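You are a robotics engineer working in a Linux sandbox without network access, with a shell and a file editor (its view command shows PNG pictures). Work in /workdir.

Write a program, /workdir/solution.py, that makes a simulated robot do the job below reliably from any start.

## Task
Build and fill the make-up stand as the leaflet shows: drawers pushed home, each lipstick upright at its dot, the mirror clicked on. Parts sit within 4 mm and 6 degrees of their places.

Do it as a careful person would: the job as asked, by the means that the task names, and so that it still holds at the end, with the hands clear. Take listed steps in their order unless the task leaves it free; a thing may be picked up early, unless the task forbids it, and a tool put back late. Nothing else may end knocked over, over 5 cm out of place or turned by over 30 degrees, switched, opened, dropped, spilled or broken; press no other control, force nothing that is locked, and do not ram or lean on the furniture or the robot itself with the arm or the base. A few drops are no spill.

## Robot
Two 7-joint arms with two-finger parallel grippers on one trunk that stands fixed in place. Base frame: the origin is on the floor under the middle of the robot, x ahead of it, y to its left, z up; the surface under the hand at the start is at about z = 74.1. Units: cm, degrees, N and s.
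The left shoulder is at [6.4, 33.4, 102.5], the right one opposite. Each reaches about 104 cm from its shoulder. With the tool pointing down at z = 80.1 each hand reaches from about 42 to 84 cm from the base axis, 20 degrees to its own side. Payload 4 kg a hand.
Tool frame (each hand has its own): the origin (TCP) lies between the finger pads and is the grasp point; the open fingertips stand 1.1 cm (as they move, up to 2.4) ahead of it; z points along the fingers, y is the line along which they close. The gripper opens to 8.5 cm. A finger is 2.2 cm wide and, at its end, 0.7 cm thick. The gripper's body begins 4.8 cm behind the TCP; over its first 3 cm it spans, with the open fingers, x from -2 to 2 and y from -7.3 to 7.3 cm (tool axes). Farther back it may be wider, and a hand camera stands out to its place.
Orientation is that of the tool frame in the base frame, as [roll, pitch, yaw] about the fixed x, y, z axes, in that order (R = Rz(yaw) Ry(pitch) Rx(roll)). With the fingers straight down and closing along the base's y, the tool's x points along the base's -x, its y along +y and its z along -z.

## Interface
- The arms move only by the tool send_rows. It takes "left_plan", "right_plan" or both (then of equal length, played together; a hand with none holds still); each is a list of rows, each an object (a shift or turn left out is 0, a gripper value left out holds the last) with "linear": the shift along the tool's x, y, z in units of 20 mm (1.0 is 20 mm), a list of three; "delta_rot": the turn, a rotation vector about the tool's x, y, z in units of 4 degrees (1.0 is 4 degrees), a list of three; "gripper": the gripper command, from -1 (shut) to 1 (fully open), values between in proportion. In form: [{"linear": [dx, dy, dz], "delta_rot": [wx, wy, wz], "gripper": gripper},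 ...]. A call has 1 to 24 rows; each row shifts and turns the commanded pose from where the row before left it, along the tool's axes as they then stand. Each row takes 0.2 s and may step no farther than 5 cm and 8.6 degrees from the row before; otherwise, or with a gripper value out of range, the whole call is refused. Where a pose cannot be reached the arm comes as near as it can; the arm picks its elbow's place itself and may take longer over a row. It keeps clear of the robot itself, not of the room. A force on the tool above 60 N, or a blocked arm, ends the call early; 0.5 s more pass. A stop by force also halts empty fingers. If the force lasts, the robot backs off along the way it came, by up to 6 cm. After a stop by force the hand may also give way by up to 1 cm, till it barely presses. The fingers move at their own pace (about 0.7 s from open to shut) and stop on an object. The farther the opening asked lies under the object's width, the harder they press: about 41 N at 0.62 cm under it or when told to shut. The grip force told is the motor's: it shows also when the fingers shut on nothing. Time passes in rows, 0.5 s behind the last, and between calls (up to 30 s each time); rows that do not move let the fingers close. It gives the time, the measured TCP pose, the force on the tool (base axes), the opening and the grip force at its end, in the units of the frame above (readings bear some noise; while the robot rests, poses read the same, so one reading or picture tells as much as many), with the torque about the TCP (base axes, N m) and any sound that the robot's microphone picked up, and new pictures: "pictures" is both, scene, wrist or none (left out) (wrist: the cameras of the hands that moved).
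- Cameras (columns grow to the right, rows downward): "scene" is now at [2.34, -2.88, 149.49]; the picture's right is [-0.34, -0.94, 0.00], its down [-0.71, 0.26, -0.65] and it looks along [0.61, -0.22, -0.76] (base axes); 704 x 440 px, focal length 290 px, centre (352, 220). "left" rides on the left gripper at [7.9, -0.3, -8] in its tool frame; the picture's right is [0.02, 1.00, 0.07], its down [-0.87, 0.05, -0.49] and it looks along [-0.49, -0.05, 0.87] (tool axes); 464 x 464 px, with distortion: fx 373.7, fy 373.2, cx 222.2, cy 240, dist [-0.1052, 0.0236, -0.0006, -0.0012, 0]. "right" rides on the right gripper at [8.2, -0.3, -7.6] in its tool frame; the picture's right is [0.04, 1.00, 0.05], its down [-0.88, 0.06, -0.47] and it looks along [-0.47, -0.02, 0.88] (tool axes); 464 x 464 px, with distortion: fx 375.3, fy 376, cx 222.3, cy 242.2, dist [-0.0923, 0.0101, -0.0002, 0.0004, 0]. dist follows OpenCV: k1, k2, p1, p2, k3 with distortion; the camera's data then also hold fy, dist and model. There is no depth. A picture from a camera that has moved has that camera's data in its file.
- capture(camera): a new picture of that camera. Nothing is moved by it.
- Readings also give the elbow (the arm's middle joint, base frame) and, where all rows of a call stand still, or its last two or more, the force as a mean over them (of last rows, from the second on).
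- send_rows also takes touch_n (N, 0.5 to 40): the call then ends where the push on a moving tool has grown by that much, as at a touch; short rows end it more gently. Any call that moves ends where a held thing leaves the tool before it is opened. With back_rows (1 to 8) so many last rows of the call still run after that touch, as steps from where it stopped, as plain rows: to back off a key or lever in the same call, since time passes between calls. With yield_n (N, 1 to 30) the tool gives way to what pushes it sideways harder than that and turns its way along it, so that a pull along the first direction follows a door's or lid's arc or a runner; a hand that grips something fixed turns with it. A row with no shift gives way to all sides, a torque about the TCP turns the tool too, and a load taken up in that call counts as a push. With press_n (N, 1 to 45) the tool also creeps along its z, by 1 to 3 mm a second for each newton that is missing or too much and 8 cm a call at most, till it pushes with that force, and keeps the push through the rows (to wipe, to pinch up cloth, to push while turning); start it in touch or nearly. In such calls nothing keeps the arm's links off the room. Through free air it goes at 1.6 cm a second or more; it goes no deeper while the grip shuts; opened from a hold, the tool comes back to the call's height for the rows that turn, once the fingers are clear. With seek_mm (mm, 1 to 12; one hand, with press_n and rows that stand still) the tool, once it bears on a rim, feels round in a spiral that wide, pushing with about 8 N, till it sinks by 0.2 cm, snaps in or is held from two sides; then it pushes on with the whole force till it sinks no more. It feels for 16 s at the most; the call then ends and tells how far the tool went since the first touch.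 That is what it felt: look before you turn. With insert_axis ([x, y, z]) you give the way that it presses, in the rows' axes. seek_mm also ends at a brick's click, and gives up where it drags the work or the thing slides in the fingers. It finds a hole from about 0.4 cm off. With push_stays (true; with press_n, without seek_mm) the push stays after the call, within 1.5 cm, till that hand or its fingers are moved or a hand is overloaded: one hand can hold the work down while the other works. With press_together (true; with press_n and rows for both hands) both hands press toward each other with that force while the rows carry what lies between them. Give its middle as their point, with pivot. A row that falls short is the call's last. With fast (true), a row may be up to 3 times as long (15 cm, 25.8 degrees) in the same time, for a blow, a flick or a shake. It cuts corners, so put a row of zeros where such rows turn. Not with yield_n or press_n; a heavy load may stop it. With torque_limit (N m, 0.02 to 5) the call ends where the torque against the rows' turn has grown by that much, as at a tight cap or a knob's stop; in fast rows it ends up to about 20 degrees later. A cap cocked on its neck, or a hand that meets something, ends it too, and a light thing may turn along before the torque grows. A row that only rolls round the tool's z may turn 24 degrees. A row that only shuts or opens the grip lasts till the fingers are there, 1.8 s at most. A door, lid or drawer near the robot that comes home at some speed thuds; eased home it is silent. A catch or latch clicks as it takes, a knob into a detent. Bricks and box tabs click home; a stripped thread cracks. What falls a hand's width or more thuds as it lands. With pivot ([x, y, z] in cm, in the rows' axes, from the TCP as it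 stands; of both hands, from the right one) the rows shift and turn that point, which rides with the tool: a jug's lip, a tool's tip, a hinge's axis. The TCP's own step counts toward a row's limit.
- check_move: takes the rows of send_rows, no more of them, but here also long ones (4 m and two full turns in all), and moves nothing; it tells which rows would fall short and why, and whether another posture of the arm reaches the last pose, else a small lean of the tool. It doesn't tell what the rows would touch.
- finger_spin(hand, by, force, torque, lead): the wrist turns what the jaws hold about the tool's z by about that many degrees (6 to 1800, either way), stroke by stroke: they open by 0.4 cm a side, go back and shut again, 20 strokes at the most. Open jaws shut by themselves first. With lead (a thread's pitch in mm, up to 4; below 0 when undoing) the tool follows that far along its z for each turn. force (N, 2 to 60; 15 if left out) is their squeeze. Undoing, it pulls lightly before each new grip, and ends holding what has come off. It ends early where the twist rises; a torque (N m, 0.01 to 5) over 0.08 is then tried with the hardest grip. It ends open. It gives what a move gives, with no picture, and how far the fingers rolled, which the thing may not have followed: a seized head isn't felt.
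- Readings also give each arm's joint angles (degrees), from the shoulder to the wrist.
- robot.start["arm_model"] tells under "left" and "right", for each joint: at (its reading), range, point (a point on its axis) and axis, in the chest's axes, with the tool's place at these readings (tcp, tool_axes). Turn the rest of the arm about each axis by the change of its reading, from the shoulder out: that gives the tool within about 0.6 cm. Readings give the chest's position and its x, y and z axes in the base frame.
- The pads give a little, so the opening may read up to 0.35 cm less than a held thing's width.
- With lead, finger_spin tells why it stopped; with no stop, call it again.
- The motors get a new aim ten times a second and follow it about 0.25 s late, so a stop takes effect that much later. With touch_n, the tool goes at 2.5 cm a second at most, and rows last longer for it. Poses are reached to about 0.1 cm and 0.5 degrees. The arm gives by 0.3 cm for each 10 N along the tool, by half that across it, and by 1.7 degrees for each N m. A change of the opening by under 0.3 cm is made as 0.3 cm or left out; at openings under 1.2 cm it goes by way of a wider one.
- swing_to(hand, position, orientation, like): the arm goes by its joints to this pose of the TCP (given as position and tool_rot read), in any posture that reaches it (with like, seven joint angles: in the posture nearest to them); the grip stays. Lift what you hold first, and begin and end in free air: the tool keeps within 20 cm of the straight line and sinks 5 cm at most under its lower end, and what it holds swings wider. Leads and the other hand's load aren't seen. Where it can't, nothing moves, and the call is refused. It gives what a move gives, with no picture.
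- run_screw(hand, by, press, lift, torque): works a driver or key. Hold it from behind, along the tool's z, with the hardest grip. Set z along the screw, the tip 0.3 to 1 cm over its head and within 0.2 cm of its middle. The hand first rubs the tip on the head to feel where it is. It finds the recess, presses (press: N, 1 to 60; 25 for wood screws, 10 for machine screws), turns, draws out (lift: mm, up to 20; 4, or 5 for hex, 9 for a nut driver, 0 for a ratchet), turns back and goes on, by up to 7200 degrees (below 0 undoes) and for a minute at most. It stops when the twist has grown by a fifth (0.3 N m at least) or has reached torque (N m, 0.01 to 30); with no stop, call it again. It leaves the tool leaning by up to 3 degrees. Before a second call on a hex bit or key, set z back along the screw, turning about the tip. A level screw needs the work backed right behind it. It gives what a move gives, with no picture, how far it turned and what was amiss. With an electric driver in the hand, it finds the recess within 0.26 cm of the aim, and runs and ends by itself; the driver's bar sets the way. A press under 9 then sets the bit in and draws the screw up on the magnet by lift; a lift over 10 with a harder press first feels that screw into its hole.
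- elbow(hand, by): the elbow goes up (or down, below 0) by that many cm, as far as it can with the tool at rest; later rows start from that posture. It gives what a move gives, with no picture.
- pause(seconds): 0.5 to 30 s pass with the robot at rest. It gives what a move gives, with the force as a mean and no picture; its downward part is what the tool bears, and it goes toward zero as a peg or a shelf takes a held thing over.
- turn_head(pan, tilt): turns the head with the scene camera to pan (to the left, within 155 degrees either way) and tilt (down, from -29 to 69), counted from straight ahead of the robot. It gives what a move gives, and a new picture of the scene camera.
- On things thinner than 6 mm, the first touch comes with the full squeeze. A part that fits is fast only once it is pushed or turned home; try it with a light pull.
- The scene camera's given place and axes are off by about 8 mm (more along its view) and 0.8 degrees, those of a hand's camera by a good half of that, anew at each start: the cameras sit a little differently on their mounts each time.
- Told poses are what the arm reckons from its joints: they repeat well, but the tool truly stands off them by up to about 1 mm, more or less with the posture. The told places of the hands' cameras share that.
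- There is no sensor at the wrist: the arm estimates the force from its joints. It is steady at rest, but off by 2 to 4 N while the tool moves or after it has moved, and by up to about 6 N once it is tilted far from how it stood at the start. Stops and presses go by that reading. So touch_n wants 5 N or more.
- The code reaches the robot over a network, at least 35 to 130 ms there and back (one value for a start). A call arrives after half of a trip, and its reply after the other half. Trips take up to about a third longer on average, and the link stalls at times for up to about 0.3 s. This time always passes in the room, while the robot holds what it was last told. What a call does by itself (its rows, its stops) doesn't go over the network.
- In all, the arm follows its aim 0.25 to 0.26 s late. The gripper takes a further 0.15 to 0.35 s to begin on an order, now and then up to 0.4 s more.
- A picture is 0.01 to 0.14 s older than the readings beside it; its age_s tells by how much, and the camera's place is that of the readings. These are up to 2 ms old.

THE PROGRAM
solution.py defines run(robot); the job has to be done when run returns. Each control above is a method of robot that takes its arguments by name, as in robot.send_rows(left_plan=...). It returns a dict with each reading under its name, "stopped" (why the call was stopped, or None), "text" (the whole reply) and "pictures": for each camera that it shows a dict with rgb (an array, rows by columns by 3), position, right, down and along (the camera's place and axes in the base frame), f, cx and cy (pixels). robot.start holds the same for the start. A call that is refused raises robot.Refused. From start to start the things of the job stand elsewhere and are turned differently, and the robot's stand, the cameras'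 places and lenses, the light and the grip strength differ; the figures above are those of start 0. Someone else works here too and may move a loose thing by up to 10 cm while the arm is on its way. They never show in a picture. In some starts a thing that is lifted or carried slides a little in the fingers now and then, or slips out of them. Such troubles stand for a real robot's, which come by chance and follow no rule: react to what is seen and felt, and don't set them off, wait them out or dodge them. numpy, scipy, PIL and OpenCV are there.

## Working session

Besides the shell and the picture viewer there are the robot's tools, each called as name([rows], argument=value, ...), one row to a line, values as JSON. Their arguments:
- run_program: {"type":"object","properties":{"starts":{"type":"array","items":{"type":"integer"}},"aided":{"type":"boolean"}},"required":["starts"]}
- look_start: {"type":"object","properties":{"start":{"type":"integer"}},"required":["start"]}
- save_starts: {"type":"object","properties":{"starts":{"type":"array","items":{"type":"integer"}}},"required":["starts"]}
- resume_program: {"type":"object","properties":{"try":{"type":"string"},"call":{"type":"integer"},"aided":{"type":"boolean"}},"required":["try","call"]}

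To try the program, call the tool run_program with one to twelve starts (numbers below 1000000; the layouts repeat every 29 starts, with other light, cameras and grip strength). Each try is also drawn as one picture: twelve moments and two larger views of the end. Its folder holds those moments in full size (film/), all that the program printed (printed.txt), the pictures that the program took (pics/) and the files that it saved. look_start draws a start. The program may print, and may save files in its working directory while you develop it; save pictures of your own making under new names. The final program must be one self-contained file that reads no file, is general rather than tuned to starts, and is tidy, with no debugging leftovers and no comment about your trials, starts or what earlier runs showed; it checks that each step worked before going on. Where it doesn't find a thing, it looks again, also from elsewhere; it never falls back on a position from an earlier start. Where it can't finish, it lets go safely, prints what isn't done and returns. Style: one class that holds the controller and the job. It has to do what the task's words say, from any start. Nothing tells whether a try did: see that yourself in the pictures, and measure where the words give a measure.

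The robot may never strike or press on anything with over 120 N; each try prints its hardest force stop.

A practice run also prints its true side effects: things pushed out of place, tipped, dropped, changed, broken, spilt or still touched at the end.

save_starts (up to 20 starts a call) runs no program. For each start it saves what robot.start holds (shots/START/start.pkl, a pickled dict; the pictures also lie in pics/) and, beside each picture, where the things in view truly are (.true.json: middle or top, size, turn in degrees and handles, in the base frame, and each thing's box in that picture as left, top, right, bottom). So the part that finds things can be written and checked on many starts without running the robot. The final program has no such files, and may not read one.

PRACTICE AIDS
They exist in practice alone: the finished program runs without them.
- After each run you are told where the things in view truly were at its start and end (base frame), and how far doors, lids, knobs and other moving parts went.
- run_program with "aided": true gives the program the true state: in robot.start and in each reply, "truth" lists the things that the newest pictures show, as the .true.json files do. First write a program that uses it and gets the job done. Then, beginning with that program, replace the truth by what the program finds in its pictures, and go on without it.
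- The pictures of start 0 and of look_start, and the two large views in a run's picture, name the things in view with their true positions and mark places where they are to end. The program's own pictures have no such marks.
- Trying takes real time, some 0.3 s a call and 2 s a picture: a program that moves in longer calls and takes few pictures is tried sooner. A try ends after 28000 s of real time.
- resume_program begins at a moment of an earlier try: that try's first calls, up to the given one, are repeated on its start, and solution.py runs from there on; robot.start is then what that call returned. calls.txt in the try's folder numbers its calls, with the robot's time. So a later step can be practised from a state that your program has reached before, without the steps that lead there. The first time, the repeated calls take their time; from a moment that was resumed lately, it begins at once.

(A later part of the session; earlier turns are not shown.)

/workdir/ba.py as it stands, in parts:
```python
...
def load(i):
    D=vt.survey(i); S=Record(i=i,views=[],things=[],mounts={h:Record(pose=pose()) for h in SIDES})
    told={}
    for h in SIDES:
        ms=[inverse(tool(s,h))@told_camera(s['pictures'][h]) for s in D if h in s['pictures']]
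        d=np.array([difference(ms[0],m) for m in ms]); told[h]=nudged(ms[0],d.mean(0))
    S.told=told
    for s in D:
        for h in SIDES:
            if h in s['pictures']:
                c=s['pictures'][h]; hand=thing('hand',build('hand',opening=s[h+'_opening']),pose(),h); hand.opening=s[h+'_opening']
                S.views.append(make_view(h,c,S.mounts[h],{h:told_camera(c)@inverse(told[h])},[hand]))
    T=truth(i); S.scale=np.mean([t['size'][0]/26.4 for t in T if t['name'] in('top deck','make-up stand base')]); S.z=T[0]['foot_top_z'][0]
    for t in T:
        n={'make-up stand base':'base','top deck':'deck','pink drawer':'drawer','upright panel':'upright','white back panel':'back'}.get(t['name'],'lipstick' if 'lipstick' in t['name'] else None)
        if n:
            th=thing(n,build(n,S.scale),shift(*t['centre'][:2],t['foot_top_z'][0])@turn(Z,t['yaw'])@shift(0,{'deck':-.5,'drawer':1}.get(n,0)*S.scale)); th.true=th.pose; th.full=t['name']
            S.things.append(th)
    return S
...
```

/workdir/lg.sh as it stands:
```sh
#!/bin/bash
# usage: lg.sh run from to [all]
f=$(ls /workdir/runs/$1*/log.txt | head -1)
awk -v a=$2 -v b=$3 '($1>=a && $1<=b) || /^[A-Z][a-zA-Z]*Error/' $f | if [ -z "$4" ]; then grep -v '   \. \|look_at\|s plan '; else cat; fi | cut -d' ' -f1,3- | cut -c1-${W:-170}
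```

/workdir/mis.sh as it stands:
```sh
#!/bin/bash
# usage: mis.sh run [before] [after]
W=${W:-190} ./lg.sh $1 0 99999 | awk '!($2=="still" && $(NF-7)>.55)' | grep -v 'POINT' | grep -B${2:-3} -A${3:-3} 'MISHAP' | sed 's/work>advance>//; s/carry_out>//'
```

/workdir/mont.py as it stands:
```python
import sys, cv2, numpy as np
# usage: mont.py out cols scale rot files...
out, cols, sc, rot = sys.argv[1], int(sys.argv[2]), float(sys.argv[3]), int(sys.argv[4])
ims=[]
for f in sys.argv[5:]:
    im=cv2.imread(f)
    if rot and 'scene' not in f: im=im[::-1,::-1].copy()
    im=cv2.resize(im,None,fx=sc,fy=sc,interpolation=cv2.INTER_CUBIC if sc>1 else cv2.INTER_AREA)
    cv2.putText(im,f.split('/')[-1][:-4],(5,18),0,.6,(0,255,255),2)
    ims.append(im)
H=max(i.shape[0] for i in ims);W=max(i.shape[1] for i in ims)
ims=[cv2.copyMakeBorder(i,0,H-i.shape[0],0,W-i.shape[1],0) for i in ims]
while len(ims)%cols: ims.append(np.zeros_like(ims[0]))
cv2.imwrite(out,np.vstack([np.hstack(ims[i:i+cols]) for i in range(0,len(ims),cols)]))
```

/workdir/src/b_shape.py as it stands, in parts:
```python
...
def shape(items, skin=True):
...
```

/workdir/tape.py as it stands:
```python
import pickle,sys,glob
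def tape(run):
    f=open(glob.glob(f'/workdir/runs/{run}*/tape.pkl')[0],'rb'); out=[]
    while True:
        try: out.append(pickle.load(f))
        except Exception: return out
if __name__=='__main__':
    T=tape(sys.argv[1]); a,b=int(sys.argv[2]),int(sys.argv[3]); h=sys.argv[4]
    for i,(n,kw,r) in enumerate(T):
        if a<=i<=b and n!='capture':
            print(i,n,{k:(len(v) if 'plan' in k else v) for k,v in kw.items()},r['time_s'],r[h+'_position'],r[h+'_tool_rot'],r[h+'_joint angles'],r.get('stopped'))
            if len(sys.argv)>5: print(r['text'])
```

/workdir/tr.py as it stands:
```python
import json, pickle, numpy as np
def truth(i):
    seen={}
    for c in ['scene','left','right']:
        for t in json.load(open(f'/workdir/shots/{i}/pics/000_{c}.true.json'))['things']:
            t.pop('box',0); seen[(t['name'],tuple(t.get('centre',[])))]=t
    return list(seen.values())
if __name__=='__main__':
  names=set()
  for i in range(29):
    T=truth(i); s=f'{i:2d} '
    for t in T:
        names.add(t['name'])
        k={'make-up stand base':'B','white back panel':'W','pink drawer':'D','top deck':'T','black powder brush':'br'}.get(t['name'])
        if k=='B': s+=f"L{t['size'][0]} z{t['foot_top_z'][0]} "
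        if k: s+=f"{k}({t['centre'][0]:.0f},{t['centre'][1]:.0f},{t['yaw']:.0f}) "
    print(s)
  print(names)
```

```bash
cd /workdir && ./lg.sh 029_start2 50 121 | grep 'CHOSEN\|measure upright' | cut -c1-120; ls runs/029_start2/fit_* | head -12 | tr '\n' ' '; python mont.py v/a.jpg 3 0.45 0 runs/029_start2/fit_005*_upright.jpg runs/029_start2/fit_0121_upright.jpg runs/029_start2/fit_0198_upright.jpg; ./lg.sh 029_start3 0 999 | tail -22 | cut -c1-200
```

```text
64 measure upright 0.75 [-0.02 0.12 -0.16 1.86 0.11 -0.11] base 0.92 [0.03 -0.04 -0.06 -0.01 0.02 -0.03] [0.07 -0.01 0.0
73 measure upright 0.75 [0.01 -0.04 0.12 -0.16 0.06 -0.16] base 0.93 [0.02 0 0.02 0.12 -0.01 -0.02] [0.05 0.01 0.13 -0.0
77 measure upright 0.76 [-0.03 -0.01 -0.01 0.14 0.07 0]
87 CHOSEN upright left [0 6 5] 0 13.44 1.50 left [0 6 5] 0 4.75 3.20 meet None cost 18.18
91 measure upright 0.67 [0.03 -0.04 0.01 0.08 -0.13 -0.26]
99 measure upright 0.47 [-0.02 0.01 -0.85 1.4 -0.95 -0.23] base 0.86 [0.04 -0.01 -0.01 -0.03 0.03 0] [0.05 0 0.05 0.01 0
108 measure upright 0.67 [0.02 -0.29 -0.26 -0.64 0.75 0.29] base 0.84 [0.04 -0.15 0.02 -0.05 0.08 -0.14] [0.05 0.01 0.04
117 measure upright 0.72 [0.03 0.01 0.03 -0.07 0.33 -0.08] base 0.85 [-0.02 0.01 0.01 0.01 0.03 -0.03] [0.05 0.03 0.06 0
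117 CHOSEN upright left [0 0 5.2] 0 0.12 3.20 left [0 0 5.2] 0 0.13 3.20 meet None cost 0.25
121 measure upright 0.35 [0.03 -0.1 0 0.04 -0.03 -0.69]
runs/029_start2/fit_0049_upright.jpg runs/029_start2/fit_0064_upright.jpg runs/029_start2/fit_0073_upright.jpg runs/029_start2/fit_0077_upright.jpg runs/029_start2/fit_0087_base.jpg runs/029_start2/fit_0091_upright.jpg runs/029_start2/fit_0099_upright.jpg runs/029_start2/fit_0108_upright.jpg runs/029_start2/fit_0117_upright.jpg runs/029_start2/fit_0121_upright.jpg runs/029_start2/fit_0194_refound.jpg runs/029_start2/fit_0198_upright.jpg 313 still base 0.71 1158.64 [0 0.01 -0.02 -0.06 0.05 0]
313 still upright 0.61 361.06 [0.01 0 0.01 -0.01 -0.08 -0.09]
313 still upright 0.59 373.22 [0 -0.01 -0.01 -0.11 -0.09 0.17]
313 still upright 0.68 348.01 [-0.06 0.01 -0.03 0.06 0.34 0]
313 still deck 0.81 2266.03 [0.01 -0.01 -0.02 -0.07 -0.05 -0.01]
313 still drawer 0.69 325.91 [0.01 0.06 -0.03 0.19 0 -0.1]
313 still drawer 0.76 575.29 [-0.01 0 0 0.02 0.11 0.05]
313 still ruby lipstick 0.78 194.03 [0.05 -0.01 -0.02 -0.11 -0.24 0]
313 still rose lipstick 0.80 166.08 [0 -0.01 0 -0.01 -0.03 0]
313 still coral lipstick 0.78 140.08 [0.02 0.02 -0.02 0.21 -0.07 0]
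313 still plum lipstick 0.72 149.70 [0.01 0.01 0 0.02 0.06 0]
313 still cocoa lipstick 0.72 204.82 [-0.01 -0.01 0 0.06 0.3 0]
313 still onyx lipstick 0.74 177.55 [0.02 -0.02 0 -0.16 -0.06 0]
313 still powder brush 0.69 129.24 [0.02 -0.04 -0.01 -0.32 -0.25 0]
313 still powder brush 0.72 73.33 [-0.04 0.01 0.01 0.03 0.2 0]
313 still shadow brush 0.62 48.24 [0.01 0.01 0.02 -0.01 0.23 0]
313 still shadow brush 0.67 51.89 [-0.01 -0.01 0.04 -0.02 0.53 0]
313 still post 0.56 85.03 [-0.06 -0.06 0 0.33 -0.03 0.36]
313 still mirror 0.64 94.43 [-0.03 -0.04 0 -0.1 0.14 -0.9]
313 POINT 4
318 TANGLED right [-9 11.6 9.1 87.2 -1.7 81.5 18.2] [46 5.34 91.55 139.3 36.3 129.3]
320 POINT mishap[ WARN:0@0.010] global loadsave.cpp:275 findDecoder imread_('runs/029_start2/fit_005*_upright.jpg'): can't open/read file: check file path/integrity
Traceback (most recent call last):
  File "/workdir/mont.py", line 8, in <module>
    im=cv2.resize(im,None,fx=sc,fy=sc,interpolation=cv2.INTER_CUBIC if sc>1 else cv2.INTER_AREA)
cv2.error: OpenCV(4.12.0) /io/opencv/modules/imgproc/src/resize.cpp:4208: error: (-215:Assertion failed) !ssize.empty() in function 'resize'
```

View /workdir/v/a.jpg

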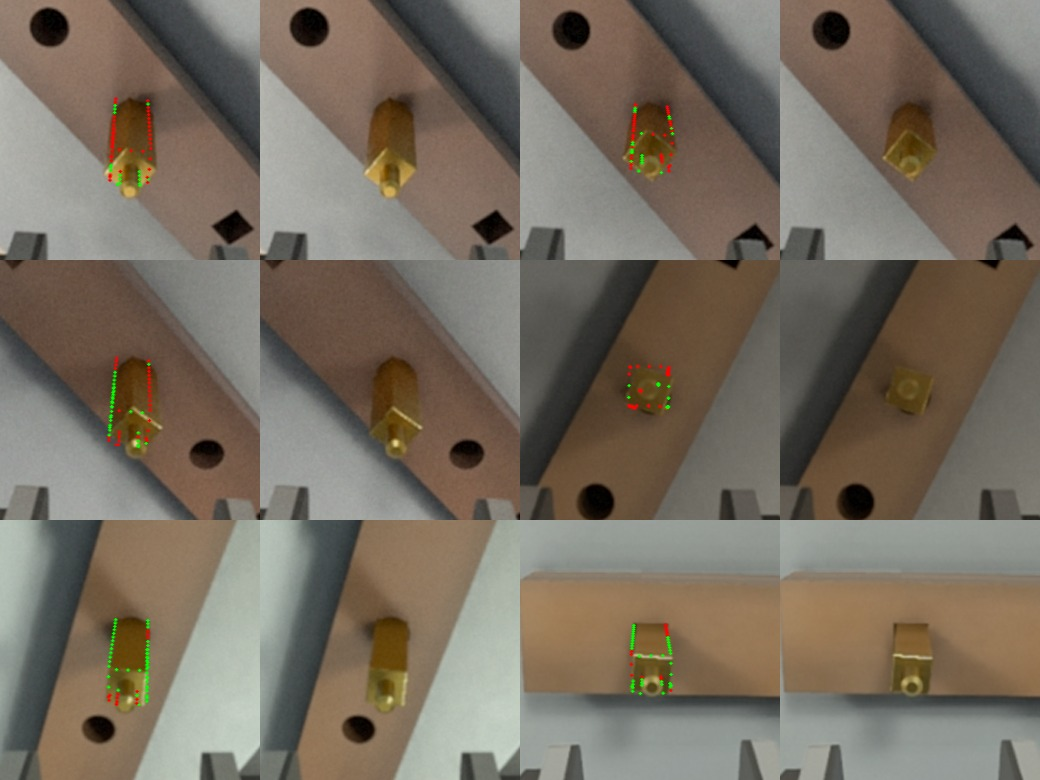

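```bash
cd /workdir && python mont.py v/a.jpg 4 0.33 0 runs/029_start2/fit_0049_upright.jpg runs/029_start2/fit_0091_upright.jpg runs/029_start2/fit_0121_upright.jpg runs/029_start2/fit_0198_upright.jpg && ./lg.sh 029_start2 91 97 all | cut -c1-150; grep -a 'MISHAP\|TANGLED' runs/029_start3/log.txt | cut -c1-200; W=150 ./lg.sh 029_start3 168 182 all
```

```text
91 measure upright 0.67 [0.03 -0.04 0.01 0.08 -0.13 -0.26]
92    . l 5 [59.01 55.56 85.11] err [-0.03 -0.04 0.1] 0.24 F [-1.1 -1.4 0.5] open 1.52  
93    . l 4 [59 55.54 80.89] err [-0.03 -0.05 0.08] 0.24 F [-3 -0.3 0.7] open 1.52 {'touch_n': 9} 
94    . l 2 [59 55.55 80.92] err [-0.03 -0.04 0.11] 0.20 F [-3.1 0 1] open 0.76  
95    . l 7 [59.02 55.55 85.13] err [-0.01 -0.04 0.12] 0.31 F [-1 -0.9 -0.8] open 0.76  
97    . l 15 [56.39 18.8 84.21] err [0.14 -0.13 0.52] 1.36 F [-0.6 -0.6 7.1] open 0.76  
97 look_at right 19.23
186 405s TANGLED right [-8.6 43.4 12.8 85.1 -51.5 83 -50.8] [45.88 5.46 91.46 139.3 36.3 129.3]
189 414s MISHAP the right arm did not arrive work>advance>carry_out>insert>sight>both_views>look_at>travel
220 477s TANGLED right [4.5 12.2 26.4 87.2 -5.3 82 22.3] [45.91 5.21 91.87 139.3 36.3 129.3]
222 482s MISHAP the right arm did not arrive work>advance>carry_out>insert>sight>both_views>look_at>travel
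236 507s TANGLED right [65.2 -24.8 71.7 101.7 25.7 59.8 4.1] [52.72 -8.07 99.11 -148.5 -12.9 -12.6]
251 543s TANGLED right [-16.3 11.5 -0.2 87.3 0.3 81 16.1] [45.81 5.26 91.6 139.3 36.3 129.3]
253 548s MISHAP the right arm did not arrive work>advance>carry_out>insert>sight>both_views>look_at>travel
285 616s TANGLED right [20.8 14.2 48.5 88.2 -10.7 82.5 28.3] [45.71 5.32 91.38 139.3 36.3 129.3]
287 621s MISHAP the right arm did not arrive work>advance>carry_out>insert>sight>both_views>look_at>travel
301 647s TANGLED right [80.7 -44.1 60 102.2 51.2 76.7 -20.8] [57.87 -6.77 100.34 -155.3 1.8 -17.3]
318 690s TANGLED right [-9 11.6 9.1 87.2 -1.7 81.5 18.2] [46 5.34 91.55 139.3 36.3 129.3]
320 696s MISHAP the right arm did not arrive work>advance>carry_out>insert>sight>both_views>look_at>travel
168    . l 2 [59.17 -5.96 82.94] err [-0.03 0.01 -0.07] 0.71 F [0.9 1.1 1.8] open 0.77  
169    . l 2 [59.18 -5.96 82.94] err [-0.03 0.02 -0.05] 0.38 F [0.5 1.1 1.5] open 0.77  
170    . l 2 [59.17 -5.96 82.93] err [-0.05 0.03 -0.04] 0.40 F [0.9 0.9 1.3] open 0.77  
171    . l 7 [59.26 -5.98 81.87] err [0.03 0.01 0.04] 0.39 F [0.6 2.9 5.3] open 0.77 {'touch_n': 14} 
171 short upright 0.05
172    . l 2 [59.26 -5.96 81.74] err [0.03 0.03 -0.09] 0.38 F [0.5 2 1.6] open 3.23  
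173    . l 7 [56.9 -5.52 88.37] err [-0.01 -0.01 -0.05] 0.43 F [1.5 1.9 -0.1] open 3.23  
173 look_at right 22.24
175 measure upright 0.67 [-0.08 -0.01 0.03 -0.48 0.45 -0.51] base 0.79 [-0.02 0 -0.03 0.04 0.06 0.02] [-0.04 -0.03 0.02 0.07 -0.03 -0.03]
175 PLACED upright [0.03 0.03 -0.01 0.14 -0.39 -0.67]
175 POINT 4
175 plan back panel left [-5 0 5.5] 0 2.47 3.00 left [-5 0 5.5] 0 2.45 3.00 meet None cost 4.92
175 CHOSEN back panel left [-5 0 5.5] 0 2.47 3.00 left [-5 0 5.5] 0 2.45 3.00 meet None cost 4.92
176    . l 2 [56.91 -5.51 88.34] err [0 0 -0.08] 0.39 F [1.8 1.7 0] open 2.91  
178    . l 16 [71.17 50.79 88.18] err [0.09 -0.03 0.15] 0.20 F [0.2 0.6 -0.2] open 2.91  
179 measure back panel 0.96 [-0.02 0.16 0.01 0.49 0.06 -0.15]
180    . l 5 [71.2 50.8 85.43] err [0.11 0 0.2] 0.14 F [0.3 0.2 0.8] open 2.91  
181    . l 4 [71.19 50.82 81.23] err [0.07 0.01 0.2] 0.14 F [1.9 1 3.3] open 2.91 {'touch_n': 9} 
182    . l 2 [71.2 50.83 81.25] err [0.08 0.02 0.22] 0.14 F [2 0.9 3.7] open 0.56  
```

View /workdir/v/a.jpg

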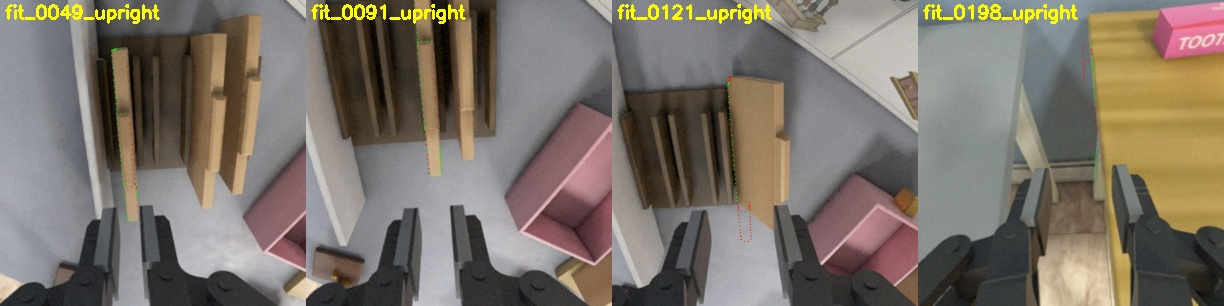

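```bash
cd /workdir && ls runs/029_start1/fit_*refound*; python mont.py v/a.jpg 2 0.33 0 runs/029_start2/fit_0099_upright.jpg runs/029_start2/fit_0108_upright.jpg;  python mont.py v/b.jpg 1 0.33 0 runs/029_start1/fit_*refound*; python -c "
import cv2,numpy as np
a,b=cv2.imread('v/a.jpg'),cv2.imread('v/b.jpg'); b=cv2.copyMakeBorder(b,0,0,0,a.shape[1]-b.shape[1],0); cv2.imwrite('v/a.jpg',np.vstack([a,b]))"; ./lg.sh 029_start2 99 113 all | cut -c1-150; for c in $(grep -a MISHAP runs/029_start1/log.txt | cut -d' ' -f1); do W=200 ./lg.sh 029_start1 $((c-10)) $c all | grep -v 'plan \|POINT\|look_at'; done; grep -a 'REFOUND' runs/029_start1/log.txt
```

```text
runs/029_start1/fit_0203_refound.jpg
runs/029_start1/fit_0423_refound.jpg
99 measure upright 0.47 [-0.02 0.01 -0.85 1.4 -0.95 -0.23] base 0.86 [0.04 -0.01 -0.01 -0.03 0.03 0] [0.05 0 0.05 0.01 0.11 0.01]
100    . l 3 [56.06 18.99 82.78] err [-0.02 -0.01 -0.11] 0.21 F [-0.5 -1.4 4.4] open 0.76  
101    . l 2 [56.1 19.03 82.83] err [0.01 0.02 -0.14] 0.51 F [-0.8 -1 4.2] open 0.76  
102    . l 2 [56.03 19.06 82.74] err [-0.04 0.07 -0.27] 0.62 F [0.5 -1.3 3.8] open 0.76  
103    . l 2 [56.03 19.02 82.77] err [-0.08 0.08 -0.35] 0.68 F [-1.3 0 4.1] open 0.76  
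104    . l 6 [55.88 19 82.25] err [-0.26 0.07 0.19] 1.12 F [-5.8 0 13.1] open 0.76 {'touch_n': 14} 
105    . l 2 [55.89 18.96 82.25] err [-0.25 0.03 0.19] 1.19 F [0.8 0.9 8.5] open 0.76 {'press_n': 12, 'seek_mm': 4, 'insert_axis': [-0.000661471784496
105 short upright 0.39
106    . l 4 [55.77 18.83 83.99] err [-0.12 -0.13 -0.46] 0.67 F [-2.2 0.3 0.1] open 0.76  
106 look_at right 19.75
108 measure upright 0.67 [0.02 -0.29 -0.26 -0.64 0.75 0.29] base 0.84 [0.04 -0.15 0.02 -0.05 0.08 -0.14] [0.05 0.01 0.04 0.04 0.1 0.06]
109    . l 3 [55.66 18.94 83.28] err [-0.06 0.05 0.03] 0.28 F [0.2 0.1 1] open 0.76  
110    . l 2 [55.73 18.85 83.27] err [-0.03 -0.01 0.04] 0.47 F [-0.6 -0.7 0.5] open 0.76  
111    . l 2 [55.74 18.84 83.24] err [-0.02 -0.05 0.02] 0.20 F [-0.9 0.6 0.9] open 0.76  
112    . l 2 [55.69 18.97 83.25] err [-0.06 0.04 0.02] 0.41 F [0.2 -0.4 -0.6] open 0.76  
113    . l 7 [55.7 18.89 82.27] err [-0.07 0.01 0.19] 0.18 F [-0.8 0.8 2.2] open 0.76 {'touch_n': 14} 
113 short upright 0.12
154    . l 7 [60.11 -5.79 88.22] err [0.16 -0.06 0.23] 0.24 F [0.1 -1.8 -0.9] open 3.16  
156 measure upright 0.83 [-0.03 0 0.09 -0.2 0.18 -0.31] base 0.84 [0.02 -0.01 0.02 -0.01 0.08 0.03] [0.03 0 -0.07 0.03 -0.04 0.01]
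156 PLACED upright [-0.01 -0.03 0 0.06 -0.26 -0.23]
156 CHOSEN upright left [0 2 6.2] -20 1.70 3.20 left [0 2 6.2] -20 2.24 3.20 meet None cost 3.94
157    . l 2 [60.11 -5.79 88.2] err [0.16 -0.06 0.21] 0.24 F [0 -1.8 -0.9] open 3.16  
159    . l 10 [60.84 24.53 88.74] err [0.11 -0.01 0.22] 0.06 F [0.5 -1.5 0] open 3.16  
160 measure upright 0.90 [-0.01 0.01 0 -0.01 0.04 0.19]
161    . l 5 [61.78 24.65 86.07] err [0.09 0.04 0.18] 0.14 F [0.6 -1.6 2.4] open 3.16  
162    . l 4 [63.26 24.73 82.17] err [0.12 -0.02 0.22] 0.14 F [-1.4 -0.1 0.5] open 3.16 {'touch_n': 9} 
163    . l 2 [63.26 24.72 82.18] err [0.12 -0.03 0.23] 0.14 F [-1.3 -0.3 0.8] open 0.81  
164    . l 7 [63.16 24.68 85.58] err [0.02 -0.07 -0.57] 0.27 F [-0.7 -0.7 0.6] open 0.00  stopped in row 5 (left hand): the held thing left the tool
164 MISHAP the upright has slipped out of the fingers work>advance>carry_out>fetch>check_held
367    . r 4 [50.61 -0.12 86.35] err [0 -0.07 -0.01] 0.16 F [-0.2 0.7 -0.5] open 0.00  
369 measure drawer 0.89 [0.01 0.07 0 -0.25 -0.48 0.59] deck 0.81 [-0.01 0.02 -0.06 0.07 0.01 0.02] [0.01 -0.02 -0.02 0 0 0.02]
369 PLACED drawer [0.01 -0.06 0.06 -0.32 -0.49 0.57]
369 CHOSEN cocoa lipstick right [0 0 5.3] 0 0.14 4.20 right [0 0 5.3] 0 0.07 4.20 meet None cost 0.21
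370    . r 2 [50.63 0 86.32] err [0.02 0.05 -0.04] 0.16 F [-1.6 0.4 0.6] open 4.24  
372    . r 15 [66.16 -37.98 87.75] err [-0.12 -0.09 -0.12] 0.33 F [0 -1.1 0.9] open 4.24  
373 measure cocoa lipstick 0.80 [0.03 0.05 -0.01 0.08 -0.01 0]
374    . r 6 [66.14 -37.95 84.94] err [-0.15 -0.09 -0.12] 0.30 F [0.1 1.1 1.3] open 4.24  
375    . r 4 [66.15 -37.94 80.72] err [-0.15 -0.06 -0.14] 0.30 F [-1.5 1.2 0.5] open 4.24 {'touch_n': 9} 
376    . r 2 [66.16 -37.94 80.74] err [-0.14 -0.06 -0.12] 0.30 F [-1.5 1.3 0.6] open 1.89  
377    . r 5 [66.1 -37.9 83.76] err [-0.2 -0.02 -0.1] 0.30 F [-0.3 0.6 -0.4] open 0.00  stopped in row 5 (right hand): the held thing left the tool
377 MISHAP the cocoa lipstick has slipped out of the fingers work>advance>carry_out>fetch>check_held
203 427s REFOUND upright [64.88 24.86 74.49 0 0 95.2]
423 786s REFOUND cocoa lipstick [66.2 -37.97 74.2 0 -0.2 0]
```

View /workdir/v/a.jpg

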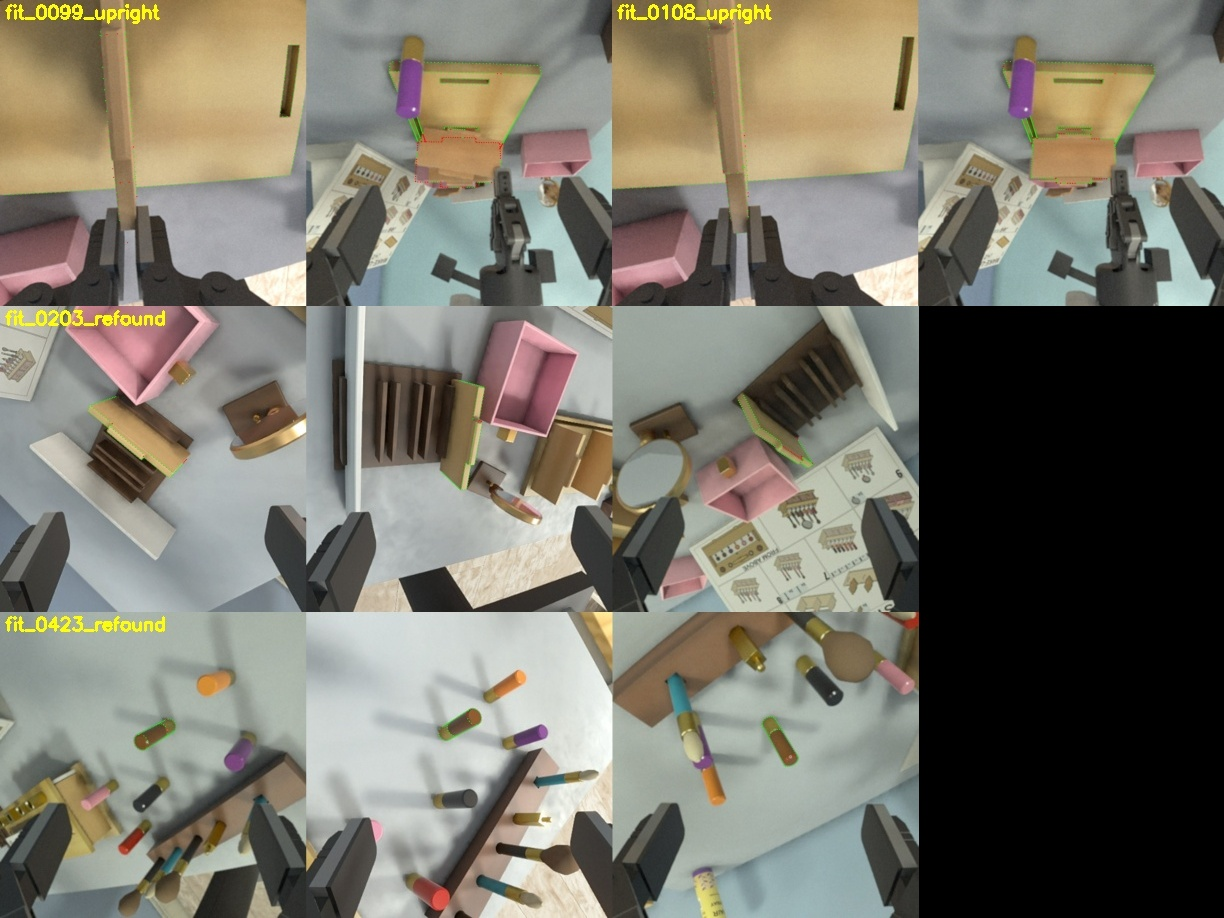

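```bash
cd /workdir && grep -a 'CHOSEN upright' runs/028_start14/log.txt runs/029_start0/log.txt | cut -d' ' -f3- ; python - <<'E'
from tr import *
for i in list(range(31))+[58]:
    T=truth(i); U=[t for t in T if t['name']=='upright panel']; W=[t for t in T if t['name']=='white back panel']; out=[]
    for u in U:
        a=np.radians(u['yaw']); n=np.array([np.cos(a),np.sin(a)]); m=np.array([-n[1],n[0]])
        for w in U+W:
            d=np.subtract(w['centre'],u['centre'])[:2]; g=abs(d@n)-(.8+min(w['size'][:2]))/2
            if w is not u and g<2.2 and (w in W or id(w)>id(u)): out.append(f"{w['name'][0]} gap {g:.2f} off {d@m:.1f} dyaw {(w['yaw']-u['yaw']+45)%90-45:.0f} tilt {u['tilt']},{w['tilt']}")
    if out: print(i,len(U),out)
E
./mis.sh 029_start4 2 0 | cut -c1-230; ./mis.sh 029_start9 2 0 | cut -c1-200
```

```text
CHOSEN upright left [0 0 5.2] 0 0.38 3.20 left [0 0 5.2] 0 1.20 3.20 meet None cost 1.58
CHOSEN upright left [0 -4.6 6.2] -10 11.89 1.50 left [0 -4.6 6.2] -10 2.47 3.20 meet None cost 14.35
CHOSEN upright left [0 0 5.2] 0 1.93 2.20 left [0 0 5.2] 0 0.14 3.20 meet None cost 2.07
CHOSEN upright left [0 0 5.2] -10 2.96 2.20 left [0 0 5.2] -10 1.26 3.20 meet None cost 4.22
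CHOSEN upright left [0 0 5.2] 20 5.82 3.20 left [0 0 5.2] 20 1.03 3.20 meet None cost 6.85
CHOSEN upright left [0 0 5.2] -20 11.63 1.10 left [0 0 5.2] -20 4.21 3.20 meet None cost 15.84
0 3 ['w gap 1.84 off -0.5 dyaw 0 tilt 0,0']
2 3 ['w gap 1.62 off -0.7 dyaw -1 tilt 0,0', 'u gap 1.32 off -1.0 dyaw 1 tilt 0,0']
8 3 ['u gap 1.57 off -0.2 dyaw -2 tilt 0,0']
11 3 ['u gap 1.62 off -0.7 dyaw 2 tilt 0,0']
14 3 ['u gap 1.51 off 1.0 dyaw 4 tilt 0,0']
15 3 ['w gap 1.67 off -1.9 dyaw -1 tilt 0,0']
17 3 ['w gap 1.81 off 0.7 dyaw 0 tilt 0,0']
18 3 ['u gap 1.62 off 0.3 dyaw -2 tilt 0,0']
19 3 ['u gap 1.68 off -1.2 dyaw 0 tilt 0,0']
21 3 ['u gap 1.52 off -2.2 dyaw 0 tilt 0,0']
22 3 ['w gap 1.36 off 0.4 dyaw 0 tilt 0,0']
23 3 ['w gap 1.56 off 0.5 dyaw 0 tilt 0,0']
24 3 ['w gap 1.55 off -1.3 dyaw 3 tilt 0,0']
26 3 ['u gap 1.27 off -2.2 dyaw -1 tilt 0,0']
28 3 ['u gap 1.52 off 0.3 dyaw 3 tilt 0,0']
29 3 ['w gap 1.84 off -0.5 dyaw 0 tilt 0,0']
58 3 ['w gap 1.84 off -0.5 dyaw 0 tilt 0,0']
94 ASIDE drawer [60.5 -50.58 73.2 0 0 -77.5]
96 SWING left [2.9 11.5 24.1 87.9 175.3 -81.5 -158.9]
96 MISHAP it found no way there; nothing moved fetch>grasp>travel>park>call>call>_answer
96 SWING left [2.9 11.5 24.1 87.9 175.3 -81.5 -158.9]
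96 MISHAP it found no way there; nothing moved take_stock>park>call>call>_answer
96 SWING left [2.9 11.5 24.1 87.9 175.3 -81.5 -158.9]
96 MISHAP it found no way there; nothing moved take_stock>park>call>call>_answer
599 travel fault left 4.74 ease -4.74 [62 27 0 114 100 63 171] 3 45 [54.4 0.52 91.97 108.9 -38.7 81.5] [44 44 108 180 0 0]
604 measure post 0.28 [-0.09 -0.05 0 0.01 -0.02 -0.06]
604 MISHAP the post is not where it was fetch>grasp
```

```bash
cd /workdir && cat jt.py | head -20; python tape.py 029_start3 186 188 right x 2>&1 | cut -c1-420 | head -12; python jt.py 029_start4 left 60 96 | cut -c1-170; grep -a -B4 'did not arrive' runs/029_start9/log.txt | cut -c1-220
```

```text
import sys
from dev import *
def T_(r,h): return pose(r[h+'_position'],Rotation.from_euler('xyz',r[h+'_tool_rot'],degrees=True).as_matrix())
run,h=sys.argv[1:3]; a,b=map(int,sys.argv[3:5])
for i,(n,kw,r) in enumerate(tape(run)):
    if a<=i<=b and (i==0 or len(kw.get(h+'_plan',''))>5 or kw.get('hand')==h):
        q=np.array(r[h+'_joint angles']); t=T_(r,h); up=arm_links(h,t[None])[0][0]
        log(i,n[:5],t[:3,3].round(),q.round(),'model',posture(h,[t])[0].round(),'elb',(np.array(r[h+'_elbow'])-shoulder(h)).round(),up.round())
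Traceback (most recent call last):
  File "/workdir/tape.py", line 11, in <module>
    print(i,n,{k:(len(v) if 'plan' in k else v) for k,v in kw.items()},r['time_s'],r[h+'_position'],r[h+'_tool_rot'],r[h+'_joint angles'],r.get('stopped'))
                                                                       ~^^^^^^^^^^
KeyError: 'time_s'
0 0s 66 send_ [62 -5 80] [24 67 -32 45 30 74 51] model [34 63 0 46 0 71 63] elb [35 -15 17] [31 -21 19]
0 0s 68 send_ [62 -5 87] [25 63 -32 40 28 83 52] model [34 60 0 40 0 80 63] elb [34 -15 20] [30 -20 21]
0 0s 72 send_ [44 44 108] [-26 12 -12 87 2 82 13] model [-16 12 0 87 0 82 16] elb [8 4 41] [8 2 41]
80 280s travel fault left 1.89 ease -1.89 [-152 7 -180 100 9 61 -25] 7 31 [44 44 108 180 0 0] [49.57 -36.95 82.17 -150.9 -80 -41.2]
81 282s TANGLED left [-17.9 11.7 -1.9 86.8 0.3 81.6 15.7] [49.57 -36.95 82.17 -150.9 -80 -41.2]
81 283s travel fault left 1.89 ease -1.89 [-152 7 -180 100 9 61 -25] 7 31 [44 44 108 180 0 0] [49.57 -36.95 82.17 -150.9 -80 -41.2]
83 290s    . l 31 [48.33 -30.04 97.96] err [-1.24 6.91 15.79] 7.30 F [0.3 2.3 -2.7] open 3.25  
83 290s MISHAP the left arm did not arrive work>advance>carry_out>set_down>both_views>look_at>travelTraceback (most recent call last):
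  File "/workdir/jt.py", line 7, in <module>
    q=np.array(r[h+'_joint angles']); t=T_(r,h); up=arm_links(h,t[None])[0][0]
               ~^^^^^^^^^^^^^^^^^^^
KeyError: 'left_joint angles'
```

```bash
cd /workdir && sed -i "s/if a<=i<=b and (i==0/if a<=i<=b and h+'_position' in r and (i==0/" jt.py && python - <<'E'
from tape import tape
import glob,collections,re
for run in sorted(glob.glob('runs/029*')):
    for i,(n,kw,r) in enumerate(tape(run[5:])):
        if n=='check_move' and 'fall short' in r['text']: print(run[-2:],i,re.sub(r'\s+',' ',r['text'])[:330]); 
        if i>200 and run[-1]=='3': break
E
python jt.py 029_start4 left 72 99 | cut -c1-170;  W=220 ./lg.sh 029_start4 73 99 | grep -v measure
```

```text
t1 239 right hand would fall short: row 10, 11, 12, 13, 14, 15, 16, 17 (row 10: joint 6, 7 at its end (1 is at the shoulder); short by 3.4 cm and 15.0 degrees; another posture of the arm reaches the last pose)
t3 186 right hand would fall short: row 16, 17, 18, 19, 20 (row 16: the arm would meet the other arm; short by 1.6 cm and 13.0 degrees; another posture of the arm reaches the last pose)
t9 81 left hand would fall short: row 10, 11, 12, 13, 14, 15, 16 (row 10: the arm would meet the other arm; short by 2.5 cm and 3.0 degrees; another posture of the arm reaches the last pose)
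t9 426 left hand would fall short: row 17, 18, 19, 20, 21 (row 17: joint 2, 6 at its end (1 is at the shoulder); short by 0.9 cm and 4.0 degrees; another posture of the arm reaches the last pose)
0 0s 72 send_ [44 44 108] [-26 12 -12 87 2 82 13] model [-16 12 0 87 0 82 16] elb [8 4 41] [8 2 41]
0 0s 83 send_ [81 -9 85] [-9 92 -74 68 -18 -4 46] model [18 69 0 69 -124 44 88] elb [41 8 -1] [37 -12 15]
0 0s 84 elbow [81 -9 85] [4 74 -30 68 66 -27 -76] model [18 69 0 69 -124 44 88] elb [40 -2 12] [37 -12 15]
0 0s 96 send_ [44 44 108] [3 12 24 88 175 -82 -159] model [-16 11 0 87 0 81 16] elb [9 0 41] [8 2 41]
0 0s 97 swing [44 44 108] [-14 12 2 87 0 82 16] model [-16 12 0 87 0 81 16] elb [8 3 41] [8 2 41]
94 POINT 2
94 ASIDE drawer [60.5 -50.58 73.2 0 0 -77.5]
96 SWING left [2.9 11.5 24.1 87.9 175.3 -81.5 -158.9]
96 MISHAP it found no way there; nothing moved work>advance>carry_out>fetch>grasp>travel>park>call>call>_answer
96 POINT mishap
96 SWING left [2.9 11.5 24.1 87.9 175.3 -81.5 -158.9]
96 MISHAP it found no way there; nothing moved take_stock>park>call>call>_answer
96 POINT mishap
96 SWING left [2.9 11.5 24.1 87.9 175.3 -81.5 -158.9]
96 MISHAP it found no way there; nothing moved take_stock>park>call>call>_answer
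96 POINT mishap
96 SWING left [2.9 11.5 24.1 87.9 175.3 -81.5 -158.9]
```

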